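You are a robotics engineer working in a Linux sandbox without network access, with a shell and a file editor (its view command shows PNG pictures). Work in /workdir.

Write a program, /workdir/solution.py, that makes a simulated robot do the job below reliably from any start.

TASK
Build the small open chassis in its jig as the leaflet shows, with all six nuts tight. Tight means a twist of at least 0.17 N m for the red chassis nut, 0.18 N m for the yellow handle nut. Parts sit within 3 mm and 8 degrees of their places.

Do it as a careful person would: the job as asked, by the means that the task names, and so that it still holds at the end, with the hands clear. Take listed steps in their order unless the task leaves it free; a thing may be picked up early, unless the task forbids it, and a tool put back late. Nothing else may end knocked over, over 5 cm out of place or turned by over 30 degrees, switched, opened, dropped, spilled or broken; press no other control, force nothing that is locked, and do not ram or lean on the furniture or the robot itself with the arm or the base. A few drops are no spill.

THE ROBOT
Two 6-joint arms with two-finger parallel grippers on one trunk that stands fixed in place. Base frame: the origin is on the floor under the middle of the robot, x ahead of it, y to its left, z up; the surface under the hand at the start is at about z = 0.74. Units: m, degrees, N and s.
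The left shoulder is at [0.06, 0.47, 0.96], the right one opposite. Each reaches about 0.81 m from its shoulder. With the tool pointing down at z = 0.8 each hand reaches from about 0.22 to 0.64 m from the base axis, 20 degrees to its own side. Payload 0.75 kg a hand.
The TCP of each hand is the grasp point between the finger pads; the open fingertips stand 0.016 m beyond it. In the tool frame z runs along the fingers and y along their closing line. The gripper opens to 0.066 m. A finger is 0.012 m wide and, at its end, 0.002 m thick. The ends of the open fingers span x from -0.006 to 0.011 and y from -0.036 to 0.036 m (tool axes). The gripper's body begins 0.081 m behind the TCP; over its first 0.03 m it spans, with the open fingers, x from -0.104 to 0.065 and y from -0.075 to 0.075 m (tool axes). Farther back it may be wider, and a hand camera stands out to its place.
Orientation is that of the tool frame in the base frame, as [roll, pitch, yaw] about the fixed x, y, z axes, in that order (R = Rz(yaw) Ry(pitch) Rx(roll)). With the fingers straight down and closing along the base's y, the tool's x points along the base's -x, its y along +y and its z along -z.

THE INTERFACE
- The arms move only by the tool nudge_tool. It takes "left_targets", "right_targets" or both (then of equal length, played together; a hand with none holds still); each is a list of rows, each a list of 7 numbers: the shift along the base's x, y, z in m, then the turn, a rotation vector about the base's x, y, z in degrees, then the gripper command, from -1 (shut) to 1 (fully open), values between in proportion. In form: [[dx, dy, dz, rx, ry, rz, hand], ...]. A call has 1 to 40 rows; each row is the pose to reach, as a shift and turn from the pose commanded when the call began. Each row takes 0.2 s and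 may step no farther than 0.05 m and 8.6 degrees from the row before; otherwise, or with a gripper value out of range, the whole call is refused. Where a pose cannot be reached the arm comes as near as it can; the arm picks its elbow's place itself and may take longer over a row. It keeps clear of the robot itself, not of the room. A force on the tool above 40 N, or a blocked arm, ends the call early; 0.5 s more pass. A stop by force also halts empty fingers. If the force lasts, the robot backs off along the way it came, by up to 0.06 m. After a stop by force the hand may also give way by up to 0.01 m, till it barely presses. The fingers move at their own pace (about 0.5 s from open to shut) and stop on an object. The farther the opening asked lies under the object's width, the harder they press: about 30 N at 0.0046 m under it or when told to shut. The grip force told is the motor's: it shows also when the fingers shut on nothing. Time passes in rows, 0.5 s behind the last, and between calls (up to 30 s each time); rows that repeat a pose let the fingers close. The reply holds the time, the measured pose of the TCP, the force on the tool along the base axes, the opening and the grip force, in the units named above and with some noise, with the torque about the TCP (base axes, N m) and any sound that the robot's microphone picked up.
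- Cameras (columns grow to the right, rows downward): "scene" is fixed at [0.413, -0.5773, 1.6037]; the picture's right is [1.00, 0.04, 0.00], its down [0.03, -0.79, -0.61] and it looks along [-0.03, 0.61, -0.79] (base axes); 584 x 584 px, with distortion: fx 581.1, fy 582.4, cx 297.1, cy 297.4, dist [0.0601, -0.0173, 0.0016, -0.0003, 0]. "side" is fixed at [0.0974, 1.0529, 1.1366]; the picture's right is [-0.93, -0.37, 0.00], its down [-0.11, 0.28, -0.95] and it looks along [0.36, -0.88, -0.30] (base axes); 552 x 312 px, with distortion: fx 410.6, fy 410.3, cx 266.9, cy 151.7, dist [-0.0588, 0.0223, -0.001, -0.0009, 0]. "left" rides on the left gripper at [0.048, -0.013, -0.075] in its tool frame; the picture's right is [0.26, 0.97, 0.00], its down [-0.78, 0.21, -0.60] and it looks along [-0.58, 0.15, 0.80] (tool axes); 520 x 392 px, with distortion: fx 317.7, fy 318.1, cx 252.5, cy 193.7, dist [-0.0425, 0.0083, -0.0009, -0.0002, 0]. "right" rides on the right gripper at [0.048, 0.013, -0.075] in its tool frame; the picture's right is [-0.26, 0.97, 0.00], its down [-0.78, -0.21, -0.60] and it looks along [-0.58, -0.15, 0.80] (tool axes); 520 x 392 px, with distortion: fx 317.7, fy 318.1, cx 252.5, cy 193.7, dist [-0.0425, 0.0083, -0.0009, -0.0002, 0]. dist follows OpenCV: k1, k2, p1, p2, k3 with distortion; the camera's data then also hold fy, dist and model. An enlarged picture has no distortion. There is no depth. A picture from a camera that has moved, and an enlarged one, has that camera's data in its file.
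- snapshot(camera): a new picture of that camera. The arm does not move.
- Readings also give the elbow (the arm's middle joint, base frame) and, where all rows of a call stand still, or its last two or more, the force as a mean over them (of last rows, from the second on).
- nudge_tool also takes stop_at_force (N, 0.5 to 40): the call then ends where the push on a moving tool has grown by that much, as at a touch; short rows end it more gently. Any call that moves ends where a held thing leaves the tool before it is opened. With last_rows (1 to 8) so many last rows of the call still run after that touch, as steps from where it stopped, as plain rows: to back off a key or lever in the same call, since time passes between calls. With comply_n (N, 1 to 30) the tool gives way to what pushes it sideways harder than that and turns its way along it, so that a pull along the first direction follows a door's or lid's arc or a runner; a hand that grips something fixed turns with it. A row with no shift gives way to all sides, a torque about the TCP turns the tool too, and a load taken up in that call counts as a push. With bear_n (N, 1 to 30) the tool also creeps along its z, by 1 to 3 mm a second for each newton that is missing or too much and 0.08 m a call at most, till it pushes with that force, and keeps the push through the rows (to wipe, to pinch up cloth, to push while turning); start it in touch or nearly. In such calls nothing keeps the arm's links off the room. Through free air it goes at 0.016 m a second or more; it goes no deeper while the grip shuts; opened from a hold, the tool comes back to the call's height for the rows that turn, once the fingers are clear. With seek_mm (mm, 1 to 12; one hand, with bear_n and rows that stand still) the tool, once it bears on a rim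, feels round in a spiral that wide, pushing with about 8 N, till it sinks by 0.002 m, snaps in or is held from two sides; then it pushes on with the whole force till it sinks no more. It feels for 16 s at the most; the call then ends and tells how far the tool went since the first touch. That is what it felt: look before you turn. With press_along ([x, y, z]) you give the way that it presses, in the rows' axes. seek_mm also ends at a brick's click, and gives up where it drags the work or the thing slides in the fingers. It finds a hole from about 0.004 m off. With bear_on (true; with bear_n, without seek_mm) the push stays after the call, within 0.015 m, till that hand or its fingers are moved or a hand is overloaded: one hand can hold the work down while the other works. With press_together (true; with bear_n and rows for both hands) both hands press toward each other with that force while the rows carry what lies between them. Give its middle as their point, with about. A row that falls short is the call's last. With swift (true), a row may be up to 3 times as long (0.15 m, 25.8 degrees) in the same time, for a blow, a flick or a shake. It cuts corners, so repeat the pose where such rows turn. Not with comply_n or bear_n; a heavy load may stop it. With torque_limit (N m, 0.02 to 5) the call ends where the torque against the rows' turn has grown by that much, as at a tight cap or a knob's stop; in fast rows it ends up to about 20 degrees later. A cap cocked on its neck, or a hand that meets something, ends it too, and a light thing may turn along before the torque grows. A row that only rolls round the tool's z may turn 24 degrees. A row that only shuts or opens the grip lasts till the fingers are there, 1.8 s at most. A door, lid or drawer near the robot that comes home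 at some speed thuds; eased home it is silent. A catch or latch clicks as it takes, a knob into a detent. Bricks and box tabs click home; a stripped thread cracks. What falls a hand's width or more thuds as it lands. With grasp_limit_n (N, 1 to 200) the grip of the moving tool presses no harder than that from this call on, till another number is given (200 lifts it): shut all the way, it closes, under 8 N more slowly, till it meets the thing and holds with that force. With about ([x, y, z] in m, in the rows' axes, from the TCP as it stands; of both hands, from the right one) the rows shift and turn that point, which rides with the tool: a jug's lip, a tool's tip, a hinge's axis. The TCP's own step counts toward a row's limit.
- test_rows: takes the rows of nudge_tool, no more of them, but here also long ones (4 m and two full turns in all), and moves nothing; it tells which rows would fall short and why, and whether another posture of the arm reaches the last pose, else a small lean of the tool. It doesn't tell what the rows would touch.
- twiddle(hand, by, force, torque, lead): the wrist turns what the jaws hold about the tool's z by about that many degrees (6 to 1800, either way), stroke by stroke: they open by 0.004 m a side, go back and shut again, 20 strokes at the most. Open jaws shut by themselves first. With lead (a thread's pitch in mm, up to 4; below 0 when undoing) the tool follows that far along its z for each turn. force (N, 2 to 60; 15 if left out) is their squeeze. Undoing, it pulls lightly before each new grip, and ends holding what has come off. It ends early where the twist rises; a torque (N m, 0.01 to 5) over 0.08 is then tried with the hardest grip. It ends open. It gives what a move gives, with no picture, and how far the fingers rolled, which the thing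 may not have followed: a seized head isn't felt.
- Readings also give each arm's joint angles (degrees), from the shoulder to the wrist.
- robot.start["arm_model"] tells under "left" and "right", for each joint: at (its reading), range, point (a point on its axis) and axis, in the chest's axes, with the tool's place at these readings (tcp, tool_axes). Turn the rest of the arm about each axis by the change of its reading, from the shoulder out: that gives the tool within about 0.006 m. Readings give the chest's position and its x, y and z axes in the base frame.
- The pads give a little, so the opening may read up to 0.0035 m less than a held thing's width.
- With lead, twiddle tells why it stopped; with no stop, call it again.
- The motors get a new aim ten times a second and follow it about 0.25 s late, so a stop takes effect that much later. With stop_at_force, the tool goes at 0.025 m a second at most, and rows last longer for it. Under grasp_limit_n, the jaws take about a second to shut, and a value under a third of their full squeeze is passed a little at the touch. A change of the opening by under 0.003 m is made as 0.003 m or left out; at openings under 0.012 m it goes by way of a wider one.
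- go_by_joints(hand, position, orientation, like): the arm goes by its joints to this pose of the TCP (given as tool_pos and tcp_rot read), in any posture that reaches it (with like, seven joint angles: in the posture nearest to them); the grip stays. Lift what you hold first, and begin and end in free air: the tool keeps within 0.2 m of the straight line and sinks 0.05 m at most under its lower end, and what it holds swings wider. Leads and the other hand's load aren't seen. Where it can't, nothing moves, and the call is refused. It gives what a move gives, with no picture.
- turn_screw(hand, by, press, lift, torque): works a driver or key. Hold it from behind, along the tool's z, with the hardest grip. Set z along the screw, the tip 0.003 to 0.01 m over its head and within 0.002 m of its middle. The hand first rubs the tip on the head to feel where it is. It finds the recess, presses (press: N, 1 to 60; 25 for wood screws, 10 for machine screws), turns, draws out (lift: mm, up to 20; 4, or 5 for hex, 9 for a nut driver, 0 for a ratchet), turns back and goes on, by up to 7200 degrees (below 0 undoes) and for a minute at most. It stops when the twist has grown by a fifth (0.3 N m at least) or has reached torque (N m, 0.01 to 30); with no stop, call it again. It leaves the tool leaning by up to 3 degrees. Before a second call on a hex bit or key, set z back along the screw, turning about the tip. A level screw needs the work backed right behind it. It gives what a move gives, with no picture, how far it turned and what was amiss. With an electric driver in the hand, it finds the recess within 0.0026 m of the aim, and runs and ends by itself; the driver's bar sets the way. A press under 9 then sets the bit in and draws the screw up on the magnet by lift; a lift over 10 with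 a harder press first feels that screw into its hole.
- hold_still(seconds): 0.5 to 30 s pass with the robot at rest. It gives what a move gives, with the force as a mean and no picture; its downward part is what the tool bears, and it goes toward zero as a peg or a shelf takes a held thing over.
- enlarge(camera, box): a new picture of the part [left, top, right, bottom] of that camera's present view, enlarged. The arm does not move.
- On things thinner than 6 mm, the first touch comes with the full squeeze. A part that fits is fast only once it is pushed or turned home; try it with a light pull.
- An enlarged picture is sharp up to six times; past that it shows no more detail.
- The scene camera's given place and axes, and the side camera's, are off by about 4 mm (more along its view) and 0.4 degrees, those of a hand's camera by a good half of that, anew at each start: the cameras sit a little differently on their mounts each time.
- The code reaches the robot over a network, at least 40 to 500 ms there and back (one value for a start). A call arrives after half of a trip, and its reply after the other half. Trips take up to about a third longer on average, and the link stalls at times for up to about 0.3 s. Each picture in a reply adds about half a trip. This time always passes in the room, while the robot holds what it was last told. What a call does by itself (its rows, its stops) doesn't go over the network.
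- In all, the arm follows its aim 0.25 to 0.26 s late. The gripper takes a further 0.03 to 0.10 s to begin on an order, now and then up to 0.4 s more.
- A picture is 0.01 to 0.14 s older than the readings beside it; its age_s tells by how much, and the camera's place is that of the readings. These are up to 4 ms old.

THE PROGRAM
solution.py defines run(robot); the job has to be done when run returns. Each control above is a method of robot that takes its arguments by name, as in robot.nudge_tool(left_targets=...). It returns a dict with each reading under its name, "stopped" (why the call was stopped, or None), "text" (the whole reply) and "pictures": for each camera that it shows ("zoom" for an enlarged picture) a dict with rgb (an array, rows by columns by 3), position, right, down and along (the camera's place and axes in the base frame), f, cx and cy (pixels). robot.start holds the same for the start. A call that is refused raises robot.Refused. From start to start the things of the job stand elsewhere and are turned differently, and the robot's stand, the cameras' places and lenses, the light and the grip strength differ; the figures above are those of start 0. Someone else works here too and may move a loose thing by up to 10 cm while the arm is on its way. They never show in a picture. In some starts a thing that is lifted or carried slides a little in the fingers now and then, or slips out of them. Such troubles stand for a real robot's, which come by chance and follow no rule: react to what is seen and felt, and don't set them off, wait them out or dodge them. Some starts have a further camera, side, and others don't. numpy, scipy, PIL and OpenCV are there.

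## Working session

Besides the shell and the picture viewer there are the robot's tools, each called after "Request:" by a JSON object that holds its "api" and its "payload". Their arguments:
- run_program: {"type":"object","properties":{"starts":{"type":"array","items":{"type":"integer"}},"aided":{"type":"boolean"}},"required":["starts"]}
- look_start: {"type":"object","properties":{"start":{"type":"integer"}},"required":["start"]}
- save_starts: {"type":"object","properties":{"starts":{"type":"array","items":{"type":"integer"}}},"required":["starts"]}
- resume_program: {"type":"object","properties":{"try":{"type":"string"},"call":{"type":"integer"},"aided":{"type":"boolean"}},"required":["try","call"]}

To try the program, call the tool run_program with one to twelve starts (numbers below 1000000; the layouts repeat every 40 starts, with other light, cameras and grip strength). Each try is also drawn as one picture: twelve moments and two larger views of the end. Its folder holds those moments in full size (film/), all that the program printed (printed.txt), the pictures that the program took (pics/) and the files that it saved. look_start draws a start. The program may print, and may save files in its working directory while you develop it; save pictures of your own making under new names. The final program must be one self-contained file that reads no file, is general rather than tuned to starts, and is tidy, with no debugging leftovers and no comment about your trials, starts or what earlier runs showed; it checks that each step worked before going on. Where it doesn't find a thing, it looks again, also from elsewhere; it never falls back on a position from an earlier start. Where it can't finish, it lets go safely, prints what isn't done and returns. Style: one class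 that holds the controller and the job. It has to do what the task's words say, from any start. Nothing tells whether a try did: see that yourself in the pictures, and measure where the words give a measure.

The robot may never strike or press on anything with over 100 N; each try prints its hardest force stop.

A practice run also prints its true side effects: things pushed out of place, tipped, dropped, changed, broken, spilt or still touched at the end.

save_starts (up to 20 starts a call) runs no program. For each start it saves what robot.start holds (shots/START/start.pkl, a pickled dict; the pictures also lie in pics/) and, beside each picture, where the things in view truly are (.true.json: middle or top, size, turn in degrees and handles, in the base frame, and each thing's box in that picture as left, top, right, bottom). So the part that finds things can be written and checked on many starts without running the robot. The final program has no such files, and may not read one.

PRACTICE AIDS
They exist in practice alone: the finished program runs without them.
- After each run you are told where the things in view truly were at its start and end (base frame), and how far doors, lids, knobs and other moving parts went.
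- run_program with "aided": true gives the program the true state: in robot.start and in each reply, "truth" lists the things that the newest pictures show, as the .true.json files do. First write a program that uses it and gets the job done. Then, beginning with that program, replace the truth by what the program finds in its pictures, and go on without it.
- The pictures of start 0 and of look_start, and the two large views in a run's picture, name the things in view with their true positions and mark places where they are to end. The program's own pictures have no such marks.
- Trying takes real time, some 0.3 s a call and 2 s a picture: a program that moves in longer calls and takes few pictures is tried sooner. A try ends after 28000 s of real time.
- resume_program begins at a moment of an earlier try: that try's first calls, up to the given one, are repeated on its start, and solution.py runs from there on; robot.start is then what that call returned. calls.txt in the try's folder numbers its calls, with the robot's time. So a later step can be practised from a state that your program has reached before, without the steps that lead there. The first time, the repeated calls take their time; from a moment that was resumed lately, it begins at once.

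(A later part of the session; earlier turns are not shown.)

```bash
cd /workdir && cat src/e_arm.py src/f1_motion.py
```

```text
# ---------------------------------------------------------------- the arms (shoulder at the origin, six joints)

UPPER_ARM, KINK, FOREARM, WRIST = np.hypot(0.3, 0.06), np.arctan2(0.3, 0.06), 0.3, 0.2
TOOL_AXES = rot_y(90 * DEG)
LOWEST = np.array([-170, -95, 16, -150, 12, -168]) * DEG
HIGHEST = np.array([170, 69, 170, 150, 121, 168]) * DEG
FOLDED = np.array([0, -35, 120, 0, 80, 0]) * DEG
FULL_GAP, FINGERTIP = 66 * MM, np.array([3, 0, 16]) * MM


def links(q):
    """Frames of the upper arm, the forearm and the tool; the first two run along their x."""
    upper = rot_z(q[0]) @ rot_y(q[1] - KINK)
    fore = rot_z(q[0]) @ rot_y(q[1] + q[2] - 90 * DEG)
    hand = fore @ rot_x(q[3]) @ rot_y(q[4]) @ rot_x(q[5])
    elbow = upper[:, 0] * UPPER_ARM
    return pose(rotation=upper), pose(elbow, fore), pose(elbow + fore[:, 0] * FOREARM + hand[:, 0] * WRIST, hand @ TOOL_AXES)


def forward(q):
    return links(q)[2]


def joints_for(tool):
    """Joint angles for one tool pose or a stack of them; too far off, the arm is stretched toward it."""
    wrist = tool[..., :3, 3] - WRIST * tool[..., :3, 2]
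    swing, span = np.arctan2(wrist[..., 1], wrist[..., 0]), norm(wrist)
    rise = np.arcsin(wrist[..., 2] / span)
    rise = rise + np.arccos(np.clip((UPPER_ARM ** 2 + span ** 2 - FOREARM ** 2) / (2 * UPPER_ARM * span), -1, 1))
    bend = np.pi - np.arccos(np.clip((UPPER_ARM ** 2 + FOREARM ** 2 - span ** 2) / (2 * UPPER_ARM * FOREARM), -1, 1))
    fore = Rotation.from_euler("ZY", np.stack([swing, bend - rise], -1).reshape(-1, 2)).as_matrix()
    m = np.swapaxes(fore.reshape(tool[..., :3, :3].shape), -1, -2) @ tool[..., :3, :3] @ TOOL_AXES.T
    return np.stack([swing, KINK - rise, bend + 90 * DEG - KINK, np.arctan2(m[..., 1, 0], -m[..., 2, 0]),
                     np.arccos(np.clip(m[..., 0, 0], -1, 1)), np.arctan2(m[..., 0, 1], m[..., 0, 2])], -1)


def leeway(q):
    """How far the joints stay from their limits."""
    return np.minimum(q - LOWEST, HIGHEST - q).min(-1)


def joint_axes(q):
    """A point on each joint's axis, the axes, and the tool's pose."""
    upper, fore, tool = links(q)
    wrist = tool[:3, 3] - WRIST * tool[:3, 2]
    points = np.array([0 * EZ, 0 * EZ, fore[:3, 3], wrist, wrist, wrist])
    pitch = fore[:3, :3] @ rot_x(q[3])[:, 1]
    return points, np.array([EZ, upper[:3, 1], upper[:3, 1], fore[:3, 0], pitch, tool[:3, 2]]), tool


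def jacobian(q):
    points, axes, tool = joint_axes(q)
    return np.hstack([np.cross(axes, tool[:3, 3] - points), axes]).T


def loads(q):
    """The turning load of the arm's own weight on each joint, as weight times lever in rough units."""
    points, axes, tool = joint_axes(q)
    masses = ((points[2], 0.45, 2), (points[3], 1.0, 3), (apply(tool, [-0.02, 0, -0.11]), 1.2, 6))
    return sum(weight * (np.cross(spot - points, -EZ) * axes).sum(1) * (np.arange(6) < count) for spot, weight, count in masses)


SAG = np.array([0, 1.0, 0.75, 5.0, 2.0, 5.0]) * DEG
FRICTION = np.array([0.12, 0.25, 0.28, 0.15, 0.2, 0.23]) * DEG
SLACK = np.array([0.05, 0.03, 0.05, 0.12, 0.08, 0.15]) * DEG
LOAD_FRICTION = np.array([0, 0.5, 0.45, 0.1, 0.5, 0.2])


def trailing(q, way):
    """By how much the soft joints come to rest beside their aim after moving the given way."""
    sag = SAG * loads(q)
    return sag - way * (FRICTION + LOAD_FRICTION * np.abs(sag))


def tool_turn(yaw, lean=0.0):
    """Fingers down and closing square to the yaw, their tips leant toward it."""
    return rot_z(yaw) @ rot_y(-lean) @ np.diag([-1.0, 1.0, -1.0])


@functools.lru_cache(maxsize=None)
def draw_gripper(gap):
    """The gripper in its tool frame, at a gap in mm."""
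    shape = new_shape()
    for k in (-1, 1):
        def section(x0, x1, y0, y1, z):
            return (x0, x1, *sorted((k * (gap / 2 + y0), k * (gap / 2 + y1))), z)
        add_wedge(shape, section(-2, 8, 0.08, 1.7, 16), section(-18.6, 17.1, 4.7, 22.1, -30))
        add_wedge(shape, section(-18.6, 17.1, 4.7, 22.1, -30), section(-30, 26, 6, 26, -52), edges=False)
        add_wedge(shape, section(-30, 26, 6, 26, -52), section(-30, 26, 0, 26, -74), edges=False)
    add_solid(shape, rectangle(-25, 25, -77, 77), -100, -76)
    add_solid(shape, rectangle(-112, -25, -30, 30), -140, -90)
    add_solid(shape, rectangle(-35, 35, -40, 40), -215, -100)
    return finish(shape, 15 * MM)


def draw_camera(side):
    shape = new_shape()
    add_solid(shape, rectangle(25, 65, side * 12 - 15, side * 12 + 15), -100, -69)
    return finish(shape, 15 * MM)


def draw_link(length, radius):
    shape = new_shape()
    add_solid(shape, ring(0, 0, radius, 8), -0.5 * radius, length / MM + 0.5 * radius, pose(rotation=TOOL_AXES))
    return finish(shape, 30 * MM)


CAMERA_SHAPES = dict(left=draw_camera(-1), right=draw_camera(1))
LINK_SHAPES = draw_link(UPPER_ARM, 60), draw_link(FOREARM, 50)


def paced(length, step):
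    """Distances along a way, at most a step apart, that start and end gently."""
    count = max(2, int(np.ceil(1.4 * length / step)))
    speeds = np.minimum(1.0, np.minimum(np.arange(1, count + 1) / 2, (np.arange(count, 0, -1) / 3.5) ** 1.5))
    return np.cumsum(speeds) / speeds.sum() * length


def leg_lengths(postures):
    return np.maximum(norm(np.diff(postures, axis=0) * [0.55, 0.5, 0.4, 0.3, 0.35, 0.33]), 1e-6)


def sweep(postures, step=0.045):
    """Postures along straight legs in joint space."""
    ends = np.r_[0, np.cumsum(leg_lengths(postures))]
    distances = paced(ends[-1], step)
    return list(np.array([np.interp(distances, ends, column) for column in np.array(postures).T]).T)


def hoist(q, height):
    """Postures in which the tool rises; where the arm is too short to go straight up, the shoulder swings it."""
    postures, count = [q], int(height / 0.02) + 1
    for _ in range(count):
        q, tool = postures[-1], forward(postures[-1])
        straight = joints_for(raised(tool, height / count))
        fits = leeway(straight) >= min(leeway(q), 3 * DEG) and np.abs(straight - q).max() < 14 * DEG
        postures.append(straight if fits else q - np.eye(6)[1] * height / count / norm(tool[:2, 3]))
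    return postures


def folded(q, share):
    """A posture with the hand drawn in toward the shoulder."""
    return q + share * (FOLDED - q) * [0, 1, 1, 1, 1, 0]


@functools.lru_cache(maxsize=None)
def grasps_for(name):
    """Tool poses in a part's frame, the width that each spans, and how awkward it is."""
    poses, widths, costs = [], [], []
    for hold in KINDS[name].holds:
        for x, yaw, lean in itertools.product(hold.spots, hold.yaws, np.arange(-40, 56, 5) * DEG):
            turn = tool_turn(yaw, lean)
            poses.append(pose(np.array([x, 0, hold.tip + 5 * MM * abs(np.sin(lean))]) - turn @ FINGERTIP, turn))
            widths.append(hold.width)
            costs.append(hold.cost + (lean / (28 * DEG)) ** 2 * (1 if lean >= 0 else 3) + (x / (45 * MM)) ** 2)
    return Record(poses=np.array(poses), widths=np.array(widths), costs=np.array(costs))


def strain(q):
    """How awkward postures are; infinite for those that cannot be taken."""
    cost = (np.maximum(50 * DEG - q[..., 2], 0) / (20 * DEG)) ** 2 + (np.maximum(6 * DEG - leeway(q), 0) / (4 * DEG)) ** 2
    return np.where(leeway(q) < 0, np.inf, cost + 0.1 * q[..., 5] ** 2)


# ---------------------------------------------------------------- keeping clear

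def obstacles(bodies):
    return Record(points=np.vstack([apply(body.pose, body.shape.cloud) for body in bodies]), solids=world_solids(bodies))


def point_distance(points, solids, limit):
    """About how near the points come to the solids, up to a limit."""
    planes, middles, reaches = solids
    points = points[((points > (middles - reaches[:, None]).min(0) - limit) &
                     (points < (middles + reaches[:, None]).max(0) + limit)).all(1)]
    squares = (points ** 2).sum(1)[:, None] - 2 * points @ middles.T + (middles ** 2).sum(1)
    point, solid = np.nonzero(squares < (reaches + limit) ** 2)
    outside = np.einsum("nkj,nj->nk", planes[solid, :, :3], points[point]) - planes[solid, :, 3]
    return outside.max(1).min(initial=limit)


def clearance(bodies, scene, limit=0.01):
    own = obstacles(bodies)
    return min(point_distance(scene.points, own.solids, limit), point_distance(own.points, scene.solids, limit))


# ---------------------------------------------------------------- the job

TABLE, CRUISE = 0.74, 0.125
OPEN_PLAY, RELEASE_PLAY, LEAST_ROOM, RELAY_COST = 6 * MM, 3 * MM, 1.5 * MM, 3.0
FOUND, MATCHED = 0.55, 0.42
NUT_TIP, NUT_RUN, PITCH, RUNNING_GRIP, TIGHTENING_GRIP = 6.5 * MM, 8 * MM, 1 * MM, 12, 24
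ERROR_SIZES = np.r_[[0.05] * 6, [8 * MM] * 3, [0.4 * DEG] * 3, [0.5 * DEG] * 3, [3 * DEG] * 3]


class ChassisBuilder:
    """Holds what is known of arms, cameras and parts, and does the leaflet's steps with it.
    A step that does not work out raises RuntimeError; the builder then takes stock and goes on."""

    def __init__(self, robot):
        self.robot = robot
        self.lenses = {name: Record(f=picture["f"], centre=np.array([picture["cx"], picture["cy"]]), rgb=picture["rgb"])
                       for name, picture in robot.start["pictures"].items()}
        self.eyes = {name: Record(pose=camera_pose(picture), doubt=in_space(5 * MM, 0.45 * DEG))
                     for name, picture in robot.start["pictures"].items() if name not in HANDS}
        self.arms = {hand: self.new_arm(hand, robot.start) for hand in HANDS}
        self.jig, self.leaflet, self.parts, self.grasp_costs = None, None, [], {}
        self.prepared, self.focus, self.carry = False, None, None
        self.read(robot.start)

    @staticmethod
    def new_arm(hand, start):
        model = start["arm_model"][hand]
        chest = pose(start["chest position"], np.array(start["chest axes"]).T)
        tool = chest @ pose(model["tcp"], Rotation.from_matrix(np.array(model["tool_axes"]).T).as_matrix())
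        shoulder = pose(apply(chest, model["point"][1]))
        signs = np.array([-1, 1, 1, -1, 1, -1]) if model["axis"][0][2] < 0 else np.ones(6)
        mount = inverse(tool) @ camera_pose(start["pictures"][hand])
        return Record(hand=hand, shoulder=shoulder, base=shoulder, signs=signs, given_mount=mount, mount=mount,
                      errors=np.zeros(len(ERROR_SIZES)), sightings=[], aim=None, sure=False, way=np.ones(6),
                      extra=np.zeros((6, 2)), grip=1.0, held=None, grasp=None, carry=None, parking=None)

    # ------------------------------------------------------------ readings and where the tools truly are

    def call(self, name, **arguments):
        reply = getattr(self.robot, name)(**arguments)
        self.read(reply)
        if reply["stopped"]:
            for arm in self.arms.values():
                arm.sure = False
            raise RuntimeError(reply["stopped"])
        for arm in self.arms.values():
            if arm.held and not self.holds(arm):
                raise RuntimeError(f"the {KINDS[arm.held.kind].title} has left the {arm.hand} hand")

    @staticmethod
    def holds(arm):
        return arm.gap > 0.5 * arm.carry.width

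    def read(self, reply):
        for hand, arm in self.arms.items():
            turn = Rotation.from_euler("xyz", reply[hand + "_tcp_rot"], degrees=True).as_matrix()
            told = inverse(arm.shoulder) @ pose(reply[hand + "_tool_pos"], turn)
            q = np.delete(reply[hand + "_joint angles"], 2) * DEG * arm.signs
            weights = np.r_[[DEG / MM] * 3, [1] * 3]
            arm.q = q + np.linalg.lstsq(np.vstack([jacobian(q) * weights[:, None], np.eye(6)]),
                                        np.r_[difference(told, forward(q)) * weights, np.zeros(6)], rcond=None)[0]
            arm.gap, arm.squeeze = reply[hand + "_finger_gap"], reply[hand + "_finger_force"]
            arm.force, arm.torque = np.array(reply[hand + "_force"]), np.array(reply[hand + "_wrist_torque"])
            self.update_tool(arm)

    def update_tool(self, arm):
        arm.tool = self.tool_at(arm, arm.q)
        if arm.held:
            arm.held.pose = arm.tool @ arm.grasp

    @staticmethod
    def bent(errors, q):
        """The true joint angles behind their readings: each is set off, and gives under the arm's weight."""
        return q + errors[:6] + errors[12:] * loads(q)

    def tool_at(self, arm, q):
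        return arm.base @ forward(self.bent(arm.errors, q))

    def joints_to(self, arm, tool):
        """The joint readings at which the tool truly has this pose."""
        true = joints_for(inverse(arm.base) @ tool)
        q = true - arm.errors[:6]
        return q - arm.errors[12:] * loads(q)

    def learn_sighting(self, arm, eye):
        """Refits the arm's errors with one more measured pose of its camera."""
        arm.sightings.append((eye.q, eye.pose, np.linalg.inv(eye.covariance + in_space(0.6 * MM, 0.1 * DEG))))
        for _ in range(3):
            matrix, vector = np.diag(ERROR_SIZES ** -2.0), -arm.errors * ERROR_SIZES ** -2.0
            for q, seen, weight in arm.sightings:
                points, axes, tool = joint_axes(self.bent(arm.errors, q))
                camera = arm.base @ tool @ arm.mount
                points, axes = apply(arm.base, points), axes @ arm.base[:3, :3].T
                turns = np.hstack([np.cross(axes, camera[:3, 3] - points), axes]).T
                tips = np.hstack([np.cross(np.eye(3), camera[:3, 3] - points[0]), np.eye(3)]).T
                slopes = np.hstack([turns, np.eye(6)[:, :3], tips, turns * loads(q)])
                miss = difference(seen, camera)
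                trust = 1 / (1 + miss @ weight @ miss / 30) if len(arm.sightings) > 3 else 1.0
                matrix += trust * slopes.T @ weight @ slopes
                vector += trust * slopes.T @ weight @ miss
            arm.errors = arm.errors + np.linalg.solve(matrix, vector)
            arm.base = moved(arm.shoulder, arm.errors[6:12])
        self.update_tool(arm)

    # ------------------------------------------------------------ moving

    @staticmethod
    def resting_aim(arm):
        return arm.q - trailing(arm.q, 0) - arm.extra.mean(1)

    def take_aim(self, arm):
        """Rows count from the commanded pose, which a move by joints to where the arm stands makes known."""
        aim = self.resting_aim(arm)
        tool = arm.shoulder @ forward(aim)
        self.call("go_by_joints", hand=arm.hand, position=tool[:3, 3].tolist(),
                  orientation=Rotation.from_matrix(tool[:3, :3]).as_euler("xyz", degrees=True).tolist(),
                  like=np.insert(aim * arm.signs / DEG, 2, 0).tolist())
        arm.aim, arm.sure = aim, True

    def aims_for(self, arm, path, still):
        """Motor aims that drag the joints along a path in spite of their sag and friction, and rest the still ones."""
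        aims, aim, reached, way = [], arm.aim, arm.q, arm.way
        for q in path:
            moving = (np.abs(q - reached) > np.where((q - reached) * way > 0, 0.005, 0.02) * DEG) & ~still
            way = np.where(moving, np.sign(q - reached), way)
            reached = np.where(moving, q, reached)
            dragged = q - trailing(q, way) - arm.extra[np.arange(6), (way > 0) * 1]
            aim = np.where(still, self.resting_aim(arm), np.where(moving, dragged, aim))
            aims.append(aim)
        arm.way = way
        return aims

    def follow(self, arm, path, gap=None, slack=1.0, learn=0.0, **options):
        """Plays a path of joint readings, a row each; with a gap, the fingers go there first.
        A joint whose way is within the slack stays at rest, which is more exact than moving it."""
        if not arm.sure:
            self.take_aim(arm)
        still = np.abs(np.array(path) - arm.q).max(0) <= slack * SLACK
        aims, before = [], arm.aim
        if gap is not None:
            aims, arm.grip = [arm.aim], float(np.clip(2 * gap / FULL_GAP - 1, -1, 1))
        for aim in self.aims_for(arm, path, still):
            size = difference(forward(aim), forward(before))
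            rows = max(norm(size[:3]) / 0.044, norm(size[3:]) / (7.8 * DEG), np.abs(aim - before).max() / (15 * DEG))
            count = int(rows / (3 if options.get("swift") else 1)) + 1
            aims += [before + (aim - before) * k / count for k in range(1, count + 1)]
            before = aim
        for first in range(0, len(aims), 40):
            shifts = [difference(forward(aim), forward(arm.aim)) for aim in aims[first:first + 40]]
            rows = [[*shift[:3].tolist(), *(shift[3:] / DEG).tolist(), arm.grip] for shift in shifts]
            arm.aim, arm.sure = aims[first + len(rows) - 1], False
            self.call("nudge_tool", **{arm.hand + "_targets": rows}, **options)
            arm.sure = True
        arm.extra[np.arange(6), (arm.way > 0) * 1] += learn * np.clip(arm.q - path[-1], -DEG, DEG) * ~still

    def line(self, arm, tools, step, start=None):
        """Joint readings along straight legs through tool poses, in steps that ease off at the end."""
        tools = [arm.tool if start is None else start, *tools]
        lengths = [max(norm(d[:3]), 0.3 * norm(d[3:]), 1e-6) for d in map(difference, tools[1:], tools)]
        ends, path = np.r_[0, np.cumsum(lengths)], []
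        for distance in paced(ends[-1], step):
            leg = min(np.searchsorted(ends, distance), len(lengths)) - 1
            path.append(self.joints_to(arm, between(tools[leg], tools[leg + 1], (distance - ends[leg]) / lengths[leg])))
        return path

    def move(self, arm, *tools, step=0.02, **options):
        self.follow(arm, self.line(arm, tools, step), **options)

    def slopes(self, arm, point):
        """How each joint shifts and turns a point that rides with the tool."""
        points, axes, _ = joint_axes(self.bent(arm.errors, arm.q))
        points, axes = apply(arm.base, points), axes @ arm.base[:3, :3].T
        return np.hstack([np.cross(axes, point - points), axes]).T

    def settle(self, arm, frame, goal, lever, tolerance, hover=5 * MM):
        """Steers as few joints as it can till a dip of the shoulder alone would bring a frame of the tool to its goal.
        Every move misses by about half a millimetre, so it tries till one is good. Returns the miss that is left."""
        weights = np.array([1, 1, 1, 0.025, 0.025, 0.02 + lever])
        for _ in range(20):
            now = arm.tool @ frame
            slopes, miss = self.slopes(arm, now[:3, 3]) * weights[:, None], difference(goal, now) * weights
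            options = []
            for chosen in itertools.product((0, 1), repeat=5):
                change = np.linalg.lstsq(slopes * np.insert(chosen, 1, 1), miss, rcond=None)[0] * np.insert(chosen, 1, 1)
                left = norm(slopes @ change - miss)
                options.append((left ** 2 + np.dot(chosen, [1, 2, 1, 1, 1]) * tolerance ** 2, left, change))
            _, left, change = min(options, key=lambda option: option[0])
            change[1] += hover / slopes[2, 1]
            change[1] *= abs(change[1] * slopes[2, 1]) > 0.35 * hover
            if not change.any():
                return left
            self.follow(arm, [arm.q + change] * 2, slack=0, learn=0.15)
        return np.inf

    def dip(self, arm, frame, height, **options):
        """Lowers a frame of the tool to a height with the shoulder alone."""
        now = (arm.tool @ frame)[:3, 3]
        change = np.eye(6)[1] * (height - now[2]) / self.slopes(arm, now)[2, 1]
        self.follow(arm, [arm.q + change * share for share in (0.25, 0.5, 0.7, 0.85, 1, 1)], **options)

    def set_gap(self, arm, gap, rows=2, **options):
        """Moves only the fingers."""
        arm.grip = float(np.clip(2 * gap / FULL_GAP - 1, -1, 1))
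        self.call("nudge_tool", **{arm.hand + "_targets": [[0, 0, 0, 0, 0, 0, arm.grip]] * rows}, **options)

    def rise(self, arm, height):
        self.follow(arm, sweep(hoist(arm.q, height), 0.015))
```

```bash
cd /workdir && cat src/f2_seeing.py src/f2b_survey.py
```

```text
    # ------------------------------------------------------------ seeing

    def other(self, arm):
        return self.arms[HANDS[arm.hand == "left"]]

    def arm_bodies(self, arm, q=None, gap=None):
        """The gripper, its camera, the upper arm and the forearm."""
        upper, fore, tool = (arm.base @ frame for frame in links(self.bent(arm.errors, arm.q if q is None else q)))
        shapes = draw_gripper(round((arm.gap if gap is None else gap) / MM)), CAMERA_SHAPES[arm.hand], *LINK_SHAPES
        return [Record(shape=shape, pose=frame, blur=2 * MM) for shape, frame in zip(shapes, (tool, tool, upper, fore))]

    def screens(self):
        """The robot, as far as it can hide things."""
        return [body for arm in self.arms.values() for body in self.arm_bodies(arm)]

    def eye_of(self, camera):
        if camera in self.eyes:
            return self.eyes[camera]
        arm = self.arms[camera]
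        return Record(pose=arm.tool @ arm.mount, q=arm.q, doubt=in_space(1.5 * MM, 0.25 * DEG))

    def window(self, camera, eye, points, margin):
        """The box of a camera's picture that holds the points with a margin round them, or None."""
        lens = self.lenses[camera]
        size = np.array(lens.rgb.shape[1::-1])
        pixels, depth = project(Record(eye=eye, f=lens.f, centre=lens.centre), points)
        room = (margin * lens.f / depth)[:, None]
        low, high = np.maximum((pixels - room).min(0), 0), np.minimum((pixels + room).max(0), size)
        if (high - low).min() < 8:
            return None
        span = np.ceil(size * np.clip(((high - low) / size).max(), 1 / 6, 1))
        corner = np.clip((low + high - span) / 2, 0, size - span).round()
        return [int(v) for v in (*corner, *(corner + span))]

    def look(self, camera, points=None, margin=0.01, eye=None):
        """A new view from a camera, enlarged to the points if there are any."""
        eye = eye or self.eye_of(camera)
        whole = [0, 0, *self.lenses[camera].rgb.shape[1::-1]]
        box = whole if points is None else self.window(camera, eye, np.reshape(points, (-1, 3)), margin) or whole
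        picture = next(iter(self.robot.enlarge(camera=camera, box=box)["pictures"].values()))
        if camera in self.arms:
            arm = self.arms[camera]
            tool = inverse(arm.shoulder) @ camera_pose(picture) @ inverse(arm.given_mount)
            arm.q = arm.q + np.linalg.lstsq(np.vstack([jacobian(arm.q), 0.02 * np.eye(6)]),
                                            np.r_[difference(tool, forward(arm.q)), np.zeros(6)], rcond=None)[0]
            self.update_tool(arm)
            eye.pose, eye.q = arm.tool @ arm.mount, arm.q
        return make_view(picture, eye, self.screens())

    def find_jig(self, camera):
        """Looks for the wooden plate; its pose then is the frame that all else is measured in."""
        xs, ys = np.arange(0.2, 0.8, 0.004), np.arange(-0.45, 0.55, 0.004)
        image, valid = plan_view(self.look(camera), TABLE + JIG_TOP * MM, xs, ys)
        wood = (paint_match(WOOD, image) * valid).astype(np.float32)
        score = cv2.boxFilter(wood, -1, (61, 43)) * 2.4 - cv2.boxFilter(wood, -1, (73, 55)) * 1.6
        i, j = np.unravel_index(score.argmax(), score.shape)
        guess = pose([xs[i], ys[j], TABLE])
        view = self.look(camera, box_corners(new_body("jig", guess)), 0.03)
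        tries = [new_body("jig", guess @ pose(shift, rot_z(yaw * DEG)))
                 for yaw in (0, -8, 8) for shift in level_grid((-0.02, 0, 0.02), (-0.02, 0, 0.02))]
        for jig in tries:
            fit_edges([view], [jig], [(jig, jig.pose, on_table(0.02, 0.2))], start=8 * MM)
        return max(tries, key=lambda jig: jig.match)

    def find_leaflet(self):
        """Fits the leaflet, which leans behind the jig and must not be touched."""
        views = [self.look(camera) for camera in self.eyes]
        tries = [new_body("leaflet", self.jig.pose @ pose(shift)) for shift in level_grid((0.11, 0.13), np.linspace(-0.08, 0.08, 11))]
        for leaflet in tries:
            fit_edges(views, [leaflet], [(leaflet, leaflet.pose, on_table(0.015, 1 * DEG))], start=8 * MM)
        self.leaflet = max(tries, key=lambda leaflet: leaflet.match)

    def calibrate_mount(self, arm):
        """Finds how the hand's camera truly sits, from the fingers' edges."""
        eye = Record(pose=arm.mount)
        view = self.look(arm.hand)
        view.eye, view.screens = eye, []
        fingers = Record(shape=draw_gripper(round(arm.gap / MM, 1)), pose=np.eye(4))
        fit_edges([view], [fingers], [(eye, arm.given_mount, in_space(1.7 * MM, 0.15 * DEG))], start=4 * MM)
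        if fingers.match > 0.3:
            arm.mount = eye.pose

    def viewing_tool(self, arm, spot, distance, yaw, lean):
        """The tool pose whose camera sees a spot from a distance, a little above the middle of its picture."""
        turn = tool_turn(yaw, lean)
        return pose(spot - turn @ apply(arm.mount, unit(np.array([0, -0.2, 1])) * distance), turn)

    def sight_jig(self, arm, doubt):
        """Measures the hand's camera against the jig and learns the arm's errors from it."""
        view = self.look(arm.hand, box_corners(self.jig), doubt + 0.01)
        eye, expected = view.eye, view.eye.pose
        if doubt > 0.01:
            aim_roughly(view, self.jig, doubt)
        fit_edges([view], [self.jig], [(eye, expected, in_space(0.02, 0.1))], start=6 * MM)
        if eye.match > MATCHED:
            self.learn_sighting(arm, eye)

    def viewpoints(self, arm, spot, distances):
        """Postures, high and clear of the furniture, from which the hand's camera sees a spot; steep views first."""
        heading, scene, postures = np.arctan2(*(spot - arm.base[:3, 3])[1::-1]), obstacles(self.furniture()), []
        for lean, yaw, distance in itertools.product(range(-20, 46, 10), (0, -20, 20, -40, 40, -60, 60), distances):
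            q = self.joints_to(arm, self.viewing_tool(arm, spot, distance, heading + yaw * DEG, lean * DEG))
            if leeway(q) > 8 * DEG and self.lowest(arm, q) > 0.15 and clearance(self.moving_bodies(arm, q), scene, 0.06) > 0.05:
                postures.append(q)
        return np.array(postures)

    def calibrate_arm(self, arm):
        """Sights the jig from five postures that are as unlike as can be."""
        postures = self.viewpoints(arm, self.jig.pose[:3, 3], (0.25, 0.3, 0.36))
        apart = -norm(postures - postures.mean(0))
        for count in range(9):
            q = postures[apart.argmax()]
            apart = np.minimum(apart, norm(postures - q)) if count else norm(postures - q)
            if self.route(arm, q):
                self.travel(arm, q)
                self.sight_jig(arm, 0.04 if len(arm.sightings) < 2 else 8 * MM)
            if len(arm.sightings) >= 5:
                return
        raise RuntimeError(f"the {arm.hand} hand's camera does not find the jig")

    def calibrate_eyes(self):
        """Measures the fixed cameras against the jig."""
        for camera, eye in self.eyes.items():
            view = self.look(camera, box_corners(self.jig), 0.03)
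            if camera != "scene":
                aim_roughly(view, self.jig, 0.02)
            self.fit([view], [], 4 * MM)
            eye.doubt = eye.covariance + in_space(0.3 * MM, 0.02 * DEG)

    # ------------------------------------------------------------ finding the parts

    def missing(self, name):
        return len(KINDS[name].places) - sum(part.kind == name for part in self.parts)

    def placed(self, name=None):
        return [part for part in self.standing() if part.place is not None and name in (None, part.kind)]

    def loose(self, name=None):
        return [part for part in self.standing() if part.place is None and name in (None, part.kind)]

    def open_places(self, name):
        return [place for place in KINDS[name].places if not any(part.place is place for part in self.placed(name))]

    def forget(self, part):
        self.parts = [other for other in self.parts if other is not part]

    def over_jig(self, points):
        return (np.abs(apply(inverse(self.jig.pose), points)[..., :2]) < [0.09, 0.125]).all(-1)

    def table_spots(self, step):
        return apply(self.jig.pose, level_grid(np.arange(-0.225, 0.305, step), np.arange(-0.53, 0.53, step)))

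    def masks(self, *left_out):
        """The known things, a little larger than they are, so that they hide their own edges from a search."""
        return [self.leaflet] + [Record(shape=part.shape, pose=part.pose, blur=1.5 * MM) for part in self.standing(*left_out)]

    def candidates(self, view, spots, toppled):
        """Where the view suggests that missing parts are; toppled ones may lie any way up, and on what is built."""
        spots = spots[in_picture(view, project(view, spots)[0], -60)]
        if not len(spots):
            return []
        maps, over = search_maps(view, view.f / np.median(project(view, spots)[1])), self.over_jig(spots)
        tops = [JIG_TOP] + [top for name, top in SHELVES if self.placed(name)]
        levels = [spots[~over]] + [spots[over] + EZ * top * MM for top in tops if toppled]
        solids = world_solids([self.leaflet, *view.screens, *self.standing()])
        found = [part for name, kind in KINDS.items() if self.missing(name) for rest in kind.rests[:None if toppled else 1]
                 for level in levels for part in search(view, maps, name, rest, level, solids, self.missing(name) + 2)]
        for part in found:
            fit_edges([view], [part], [(part, part.pose, on_table(3 * MM, 4 * DEG))], [self.leaflet], 1.2 * MM)
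        return [part for part in found if part.match > 0.4]

    def place_of(self, part):
        """The open place that a part sits in, or None; a nut may still have to be run down."""
        kind = KINDS[part.kind]
        for place in self.open_places(part.kind):
            off = inverse(self.jig.pose @ place) @ part.pose
            if (norm(off[:2, 3]) < 2.5 * MM and -1.5 * MM < off[2, 3] < (NUT_RUN if kind.nut else 1.5 * MM)
                    and tilt_of(off) < 6 * DEG and abs(wrap(yaw_of(off), 2 * np.pi / kind.turns)) < 7.6 * DEG):
                return place
        return None

    def adopt(self, candidates, views, least=FOUND):
        """Takes the candidates that the views agree on for parts, the surest first; they then explain their edges."""
        distinct = []
        for part in sorted(candidates, key=lambda part: -part.match * part.seen / (part.seen + 20)):
            if all(other.kind != part.kind or norm(core_of(other) - core_of(part)) > 8 * MM
                   or norm(other.pose[:3, 2] - part.pose[:3, 2]) > 0.1 for other in distinct):
                part.worth, part.judged = np.inf, None
                distinct.append(part)
        while distinct:
            part = distinct.pop(int(np.argmax([part.worth for part in distinct])))
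            if not self.missing(part.kind) or clearance([part], obstacles([self.leaflet] + self.loose())) < -2 * MM:
                continue
            if part.judged == len(self.parts):
                part.place = self.place_of(part)
                self.parts.append(part)
                continue
            part.worth, part.judged = agreement(views, part, self.masks()), len(self.parts)
            if part.worth > least:
                distinct.append(part)

    def doubt_parts(self, views):
        """Forgets the parts that the views should show plainly but do not."""
        for part in self.standing():
            others, matches = [self.leaflet] + self.standing(part), []
            for view in views:
                shown = len(visible_samples(view, part, world_solids([part, *others, *view.screens])).pick)
                if shown > max(20, 0.6 * len(visible_samples(boundless(view), part, world_solids([part])).pick)):
                    matches.append(agreement([view], part, others, 4 * MM))
            if max(matches, default=1) < MATCHED:
                self.forget(part)

    def in_sight(self, view, spots):
        solids = world_solids([self.leaflet, *view.screens])
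        return np.all([in_picture(view, project(view, points)[0], 10) & ~hidden(points, view.eye.pose[:3, 3], solids)
                       for points in (spots, spots + EZ * 0.05)], axis=0)

    def look_round(self, camera, spot, span=0.16):
        return self.look(camera, spot + span * level_grid((-1, 1), (-1, 1)) + EZ * 0.03, 0.02)

    def overlook(self, spot, spots, wanted):
        """Takes a hand's camera to where it sees most of the wanted spots, and returns its view."""
        arm = min(self.arms.values(), key=lambda arm: (arm.held is not None, norm(arm.base[:3, 3] - spot)))
        self.park(self.other(arm))

        def worth(q):
            lens, eye = self.lenses[arm.hand], Record(pose=self.tool_at(arm, q) @ arm.mount)
            view = Record(eye=eye, f=lens.f, centre=lens.centre, rgb=lens.rgb, screens=self.arm_bodies(arm, q, FULL_GAP))
            return (wanted * np.minimum(0.4 / norm(spots - eye.pose[:3, 3]), 1) ** 4) @ self.in_sight(view, spots)
        postures = sorted(self.viewpoints(arm, spot, (0.3, 0.38)), key=worth, reverse=True)
        q = next((q for q in postures[:8] if self.route(arm, q)), None)
        if q is not None:
            self.travel(arm, q, FULL_GAP)
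        return self.look_round(arm.hand, spot)

    def survey(self, focus=None):
        """Looks from ever new places till every part is found. A focus is where something went wrong."""
        spots, fine = self.table_spots(0.02), self.table_spots(2.5 * MM)
        if focus is None:
            wanted = 1.0 - self.over_jig(spots)
            tiles = [apply(self.jig.pose, [x, side * y, 0]) for side in (-1, 1) for x, y in ((-0.07, 0.14), (-0.09, 0.4), (0.16, 0.38))]
            fresh = [self.look_round("scene", tile) for tile in tiles]
        else:
            focus = np.r_[focus[:2], TABLE]
            wanted = 0.02 + np.exp(-(norm(spots - focus) / 0.12) ** 2)
            fresh = [self.overlook(focus, spots, wanted)] + [self.look_round(camera, focus) for camera in self.eyes]
        wanted[hidden(spots - EZ * MM, self.leaflet.pose[:3, 3] + EZ * 10, world_solids([self.leaflet]))] = 0
        views, found = [], []
        for count in range(12):
            views += fresh
            self.doubt_parts(fresh)
            toppled = focus is not None or count > 5
            for view in fresh:
                wanted[self.in_sight(view, spots)] *= 0.2
                found += self.candidates(view, fine, toppled)
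            self.adopt(found + (self.askew(found, views) if toppled else []), views, FOUND - 0.01 * count)
            if not any(self.missing(name) for name in KINDS):
                return
            spot = spots[(np.exp(-(norm(spots[:, None] - spots) / 0.08) ** 2) @ wanted).argmax()]
            fresh = [self.overlook(spot, spots, wanted), self.look_round("scene", spot)]
            wanted *= 1 - 0.5 * np.exp(-(norm(spots - spot) / 0.1) ** 2)

    def askew(self, found, views):
        """Further candidates: those found and those at the next open places, set free to shift and tilt."""
        guesses = [part for part in found if self.missing(part.kind)]
        guesses += [new_body(name, raised(self.jig.pose @ place, height)) for name in KINDS if self.missing(name)
                    for place in self.open_places(name) for height in np.arange(0, KINDS[name].depth + 5 * MM, 6 * MM)]
        parts = [new_body(guess.kind, guess.pose) for guess in guesses]
        for part in parts:
            fit_edges(views, [part], [(part, part.pose, in_space(5 * MM, 8 * DEG))], self.masks(), 5 * MM)
        return [part for part in parts if part.match > 0.4]
```

```bash
cd /workdir && cat src/f3_planning.py src/f5_nuts.py src/f6_job.py
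```

```text
    # ------------------------------------------------------------ planning

    def furniture(self):
        return [new_body("bench", self.jig.pose), self.jig, self.leaflet]

    def standing(self, *left_out):
        """The parts that stand on the table or in the jig."""
        left_out = [*left_out, *(arm.held for arm in self.arms.values())]
        return [part for part in self.parts if not any(part is other for other in left_out)]

    def scene(self, *left_out):
        return obstacles(self.furniture() + self.standing(*left_out))

    def hand_bodies(self, arm, tool, gap):
        return [Record(shape=shape, pose=tool, blur=0) for shape in (draw_gripper(round(gap / MM)), CAMERA_SHAPES[arm.hand])]

    def moving_bodies(self, arm, q):
        """The arm with what it holds."""
        bodies = self.arm_bodies(arm, q)
        return bodies + ([new_body(arm.held.kind, bodies[0].pose @ arm.grasp)] if arm.held else [])

    def rough_joints(self, arm, tools):
        return joints_for(inverse(arm.base) @ tools) - arm.errors[:6]

    def reach_costs(self, arm, tools, rise):
        """The strain of reaching tool poses from above."""
        above = tools.copy()
        above[..., 2, 3] += rise
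        q, q_above = self.rough_joints(arm, tools), self.rough_joints(arm, above)
        return np.where(np.abs(q - q_above).max(-1) < 60 * DEG, np.maximum(strain(q), strain(q_above)), np.inf)

    def new_stop(self, name, grasps, where, rise, play, scene, cost=0.0, place=None, part=None):
        """A spot where a part is taken or left, with the open fingers' play on each side.
        It knows the tool's pose for each grasp and each like way of turning the part there."""
        tools = where @ like_turns(name) @ grasps.poses[:, None]
        return Record(name=name, grasps=grasps, where=where, play=play, scene=scene, cost=cost, place=place, part=part, known={},
                      tools=tools, reach={hand: self.reach_costs(arm, tools, rise) for hand, arm in self.arms.items()})

    def best_turn(self, stop, hand, grasp):
        """The cost and the tool pose of the best way to use a grasp at a stop, crowding counted in."""
        if (hand, grasp) not in stop.known:
            best, costs = (np.inf, None), stop.reach[hand][grasp]
            for turn in np.argsort(costs):
                if costs[turn] >= best[0]:
                    break
                tool, gap = stop.tools[grasp, turn], stop.grasps.widths[grasp] + 2 * stop.play
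                room = clearance(self.hand_bodies(self.arms[hand], tool, gap), stop.scene, 8 * MM)
                cost = costs[turn] + 0.4 * (8 * MM / room - 1) ** 1.5 if room > LEAST_ROOM else np.inf
                best = min(best, (cost, tool), key=lambda option: option[0])
            stop.known[hand, grasp] = best
        return stop.known[hand, grasp]

    def grasp_cost(self, name, hand, grasp):
        """How awkward a grasp is; infinite if the part itself is in the gripper's way."""
        if (name, hand, grasp) not in self.grasp_costs:
            grasps = grasps_for(name)
            hands = self.hand_bodies(self.arms[hand], grasps.poses[grasp], grasps.widths[grasp] + 8 * MM)
            room = clearance(hands, obstacles([new_body(name, np.eye(4))]))
            self.grasp_costs[name, hand, grasp] = grasps.costs[grasp] if room > 3.5 * MM else np.inf
        return self.grasp_costs[name, hand, grasp]

    def shun(self, carry):
        """Makes a grasp that has failed, and those like it, dearer."""
        name = carry.source.name
        for grasp, tool in enumerate(grasps_for(name).poses):
            if norm(difference(tool, carry.grasp) * [1, 1, 1, 0.1, 0.1, 0.1]) < 0.022:
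                self.grasp_costs[name, carry.arm.hand, grasp] = self.grasp_cost(name, carry.arm.hand, grasp) + 1

    def best_carry(self, sources, targets, bound=np.inf):
        """The cheapest way for one hand to take a part from a source to a target, or None."""
        options, best = [], None
        for source, target, hand in itertools.product(sources, targets, HANDS):
            least = source.grasps.costs + source.reach[hand].min(1) + target.reach[hand].min(1) + source.cost + target.cost
            options += [(least[grasp], source, target, hand, grasp) for grasp in np.nonzero(least < bound)[0]]
        for least, source, target, hand, grasp in sorted(options, key=lambda option: option[0]):
            if least >= bound:
                break
            cost = self.grasp_cost(source.name, hand, grasp) + source.cost + target.cost
            for stop in (source, target):
                cost += self.best_turn(stop, hand, grasp)[0] if cost < bound else 0
            if cost < bound:
                bound = cost
                best = Record(cost=cost, arm=self.arms[hand], source=source, target=target, grasp=source.grasps.poses[grasp],
                              width=source.grasps.widths[grasp], take=source.known[hand, grasp][1], tries=0)
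        return best

    def place_stop(self, name, grasps, place, scene):
        return self.new_stop(name, grasps, self.jig.pose @ place, KINDS[name].depth + 0.03, RELEASE_PLAY, scene, place=place)

    def free_stops(self, part, grasps, rest):
        """Stops on the table, clear of everything, where a part can be put down in a resting pose.
        Half of them lie where both hands reach best, the others are spread out."""
        around, scene = obstacles([self.jig, self.leaflet] + self.standing(part)), self.scene(part)
        yaws, options = np.arange(0, 360 / rest.turns, 22.5) * DEG, []
        for spot, yaw in itertools.product(level_grid(np.arange(-0.19, 0.1, 0.02), np.arange(-0.42, 0.43, 0.02)), yaws):
            body = new_body(part.kind, self.jig.pose @ pose(spot, rot_z(yaw)) @ rest.pose)
            corners = apply(inverse(self.jig.pose), box_corners(body))
            if corners[:, 0].min() > -0.215 and np.abs(corners[:, 1]).max() < 0.51:
                options.append(body)
        central = sorted(options, key=lambda body: body.pose[0, 3] + 1.5 * abs(body.pose[1, 3]))
        spread = [options[k] for k in np.argsort(np.arange(len(options)) * 0.618034 % 1)]
        stops = []
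        for bodies in (central, spread):
            rooms = ((body, clearance([body], around, 25 * MM)) for body in bodies)
            for body, room in itertools.islice((pair for pair in rooms if pair[1] > 10 * MM), 40):
                stops.append(self.new_stop(part.kind, grasps, body.pose, 0.1, OPEN_PLAY, scene, 0.5 * (25 * MM / room - 1)))
        return stops

    def best_chain(self, sources, targets, rest):
        """The first carry of the cheapest way from a source to a target: direct, or by way of a rest on the table."""
        best = self.best_carry(sources, targets)
        bound = best.cost if best else np.inf
        for source in sources if bound > RELAY_COST else []:
            for stop in self.free_stops(source.part, source.grasps, rest):
                second = self.best_carry([stop], targets, bound - RELAY_COST)
                first = second and self.best_carry([source], [stop], bound - RELAY_COST - second.cost)
                if first:
                    best, bound = first, first.cost + second.cost + RELAY_COST
        return best

    def plan(self, name):
        """The next carry for a kind of part. What lies on the jig goes first, and so do the places farthest off."""
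        kind, grasps, parts = KINDS[name], grasps_for(name), self.loose(name)
        parts = [part for part in parts if self.over_jig(core_of(part))] or parts
        sources = [self.new_stop(name, grasps, part.pose, 0.1, OPEN_PLAY, self.scene(part), part=part) for part in parts]
        for place in sorted(self.open_places(name), key=self.remoteness, reverse=True):
            scene = self.scene(*(part for part in parts if self.over_jig(core_of(part))))
            carry = self.best_chain(sources, [self.place_stop(name, grasps, place, scene)], kind.rests[0])
            if carry:
                return carry
        for source in sources:
            carry = self.best_chain([source], self.free_stops(source.part, grasps, kind.rests[0]), kind.rests[1])
            if carry:
                return carry
        raise RuntimeError(f"no hand can get at a {kind.title}")

    def remoteness(self, place):
        return min(norm(arm.base[:2, 3] - (self.jig.pose @ place)[:2, 3]) for arm in self.arms.values())

    def landing(self, arm):
        """Where the held part goes, and its pose there: as planned if the grasp as it now is allows, else on the table."""
        part, target = arm.held, arm.carry.target
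        grasps = Record(poses=inverse(arm.grasp)[None], widths=[arm.carry.width])

        def options():
            if target.place is not None and arm.carry.tries < 3:
                yield [self.place_stop(part.kind, grasps, target.place, self.scene())]
            if target.place is None:
                yield [self.new_stop(part.kind, grasps, target.where, 0.1, RELEASE_PLAY, self.scene())]
            for rest in KINDS[part.kind].rests:
                yield self.free_stops(part, grasps, rest)
        for stops in options():
            stop = min(stops, key=lambda stop: stop.cost + self.best_turn(stop, arm.hand, 0)[0], default=None)
            if stop and stop.known[arm.hand, 0][1] is not None:
                return stop.place, stop.known[arm.hand, 0][1] @ arm.grasp
        raise RuntimeError(f"the {KINDS[part.kind].title} cannot be put down anywhere")

    # ------------------------------------------------------------ turning nuts

    @staticmethod
    def stroke_tools(centre, lean, yaws):
        """Tool poses round a nut whose underside is at the centre."""
        tip = centre + EZ * (NUT_TIP + 3 * MM * abs(np.sin(lean)))
        return np.array([pose(tip - turn @ FINGERTIP, turn) for turn in (tool_turn(yaw, lean) for yaw in yaws)])

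    def best_strokes(self, nut):
        """The hand, the lean and the clockwise run of yaws that give the longest stroke on a nut."""
        seat, scene = (self.jig.pose @ nut.place)[:3, 3], self.scene(nut)
        width, step = KINDS[nut.kind].holds[0].width, 7.5 * DEG
        yaws, best = -step * np.arange(96), Record(worth=0.5)
        for arm, lean in itertools.product(self.arms.values(), np.array([0, *range(10, 56, 5)]) * DEG):
            tools = self.stroke_tools(seat, lean, yaws)
            q = self.rough_joints(arm, tools)
            free = [leeway(q[k]) > 3 * DEG and q[k, 2] > 27 * DEG
                    and clearance(self.hand_bodies(arm, tools[k], width + 10 * MM), scene) > 3 * MM for k in range(48)] * 2
            first = 0
            for k in range(96):
                if not free[k] or np.abs(q[k] - q[k - 1]).max() > 3 * step:
                    first = k + (not free[k])
                worth = min(k - first, 48 if lean == 0 else 16) - lean / (25 * DEG)
                if worth > best.worth:
                    best = Record(worth=worth, arm=arm, lean=lean, yaws=yaws[first:k + 1], width=width, gap=width + 10 * MM)
        if best.worth == 0.5:
            raise RuntimeError(f"no hand can turn the {KINDS[nut.kind].title}")
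        return best

    def stroke(self, strokes, centre, yaws, grip):
        """Grips the nut, turns it through the yaws, and goes back with open fingers. Tells what was felt at the end."""
        arm, swift = strokes.arm, strokes.lean == 0
        path = [self.joints_to(arm, tool) for tool in self.stroke_tools(centre, strokes.lean, yaws)]
        path = path[::3] if swift and len(path) > 12 else path
        self.follow(arm, path + path[-1:], 0, swift=swift, grasp_limit_n=grip)
        felt = Record(gap=arm.gap, lag=(arm.aim - arm.q)[5])
        self.follow(arm, path[::-1], strokes.gap, swift=swift)
        return felt

    def tighten(self, nut):
        """Runs a nut down its thread, watching its height, and then turns it on till it resists a firm grip."""
        strokes, seat = self.best_strokes(nut), self.jig.pose @ nut.place
        arm, span, self.focus = strokes.arm, strokes.yaws[0] - strokes.yaws[-1], seat[:3, 3]
        self.park(self.other(arm))
        self.travel(arm, self.joints_to(arm, raised(self.stroke_tools(nut.pose[:3, 3], strokes.lean, strokes.yaws)[0], 0.025)), strokes.gap)
        self.measure(arm, nut, seat)
        self.move(arm, self.stroke_tools(nut.pose[:3, 3], strokes.lean, strokes.yaws)[0], step=8 * MM)
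        for _ in range(16):
            self.measure(arm, nut, seat)
            left = nut.pose[2, 3] - seat[2, 3]
            count = int(min(left - 0.35 * MM, 2 * MM) / PITCH * 2 * np.pi / span)
            if count < 1:
                break
            for k in range(count):
                self.stroke(strokes, nut.pose[:3, 3] - EZ * (1.5 * MM), strokes.yaws, RUNNING_GRIP)
        else:
            raise RuntimeError(f"the {KINDS[nut.kind].title} does not run down")
        centre, resisted = np.r_[nut.pose[:2, 3], seat[2, 3]], 0
        for _ in range(16):
            felt = self.stroke(strokes, centre, strokes.yaws[:9], TIGHTENING_GRIP)
            resisted += felt.lag > 1.5 * DEG
            if resisted == 2:
                break
        self.rise(arm, 0.04)
        self.measure(arm, nut, seat)
        nut.tight = resisted == 2 and abs(nut.pose[2, 3] - seat[2, 3]) < 0.6 * MM
        if not nut.tight:
            raise RuntimeError(f"the {KINDS[nut.kind].title} has not come tight")

    # ------------------------------------------------------------ the leaflet's steps

    def prepare(self):
        """Finds the jig and the leaflet, measures cameras and arms against the jig, and finds the parts."""
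        for arm in self.arms.values():
            self.take_aim(arm)
            self.calibrate_mount(arm)
        for k, camera in itertools.product(range(4), self.eyes):
            for arm in self.arms.values():
                arm.parking = self.parkings(arm)[k]
                self.follow(arm, sweep([arm.q, arm.parking]), learn=0.3)
            self.jig = self.find_jig(camera)
            if self.jig.match > MATCHED:
                break
        else:
            raise RuntimeError("the jig is not in sight")
        self.leaflet = new_body("leaflet", self.jig.pose @ pose([0.12, 0, 0]))
        self.calibrate_eyes()
        self.find_leaflet()
        for arm in self.arms.values():
            self.calibrate_arm(arm)
            self.park(arm)
        self.survey()
        self.prepared = True

    def take_stock(self):
        """After a setback: frees and lifts the hands, and looks at what has become of the parts."""
        focus = self.focus
        for arm in self.arms.values():
            if arm.held and not self.holds(arm):
                focus = arm.tool[:3, 3]
                self.forget(arm.held)
                arm.held = None
        for arm in self.arms.values():
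            if not arm.held and arm.grip < -0.99:
                self.set_gap(arm, arm.gap + 2 * OPEN_PLAY, rows=3)
            if self.lowest(arm, arm.q) < CRUISE - 0.01:
                self.rise(arm, CRUISE - self.lowest(arm, arm.q))
        if not any(arm.held for arm in self.arms.values()):
            self.survey(focus)

    def next_step(self):
        """Does what comes next by the leaflet, and tells whether there was anything to do."""
        holders = [arm for arm in self.arms.values() if arm.held]
        slack = [part for part in self.placed() if KINDS[part.kind].nut and not part.tight]
        name = next((name for name in KINDS if self.open_places(name)), None)
        if holders:
            self.deliver(holders[0])
        elif slack:
            self.tighten(slack[0])
        elif name and not self.loose(name):
            raise RuntimeError(f"a {KINDS[name].title} is not to be found")
        elif name:
            self.carry = self.plan(name)
            self.pick(self.carry)
        return bool(holders or slack or name)

    def build(self):
        """Works through the steps, taking stock after each setback, and ends with free hands."""
        upset, idle, done = False, 0, 0
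        while idle < 14:
            try:
                if not self.prepared:
                    self.prepare()
                elif upset:
                    self.take_stock()
                elif not self.next_step():
                    break
                upset = False
            except (RuntimeError, ValueError, self.robot.Refused) as setback:
                self.report(setback)
                upset = True
            progress = sum(1 + part.tight for part in self.placed())
            idle, done = (0, progress) if progress > done else (idle + 1, done)
        self.leave()

    def report(self, setback):
        print(f"Setback: {setback}")

    def leave(self):
        """Puts down what is still held, takes the hands away, and says what is not done."""
        for arm in self.arms.values():
            try:
                if arm.held:
                    arm.carry.tries = 3
                    self.deliver(arm)
                if self.prepared:
                    self.park(arm)
            except (RuntimeError, ValueError, self.robot.Refused) as setback:
                self.report(setback)
        undone = [f"{len(self.open_places(name))} x {kind.title} not in place" for name, kind in KINDS.items() if self.open_places(name)]
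        undone += [f"{KINDS[part.kind].title} not tight" for part in self.placed() if KINDS[part.kind].nut and not part.tight]
        print("Not done: " + "; ".join(undone) if undone else "The chassis is built and its six nuts are tight.")


def run(robot):
    ChassisBuilder(robot).build()
```

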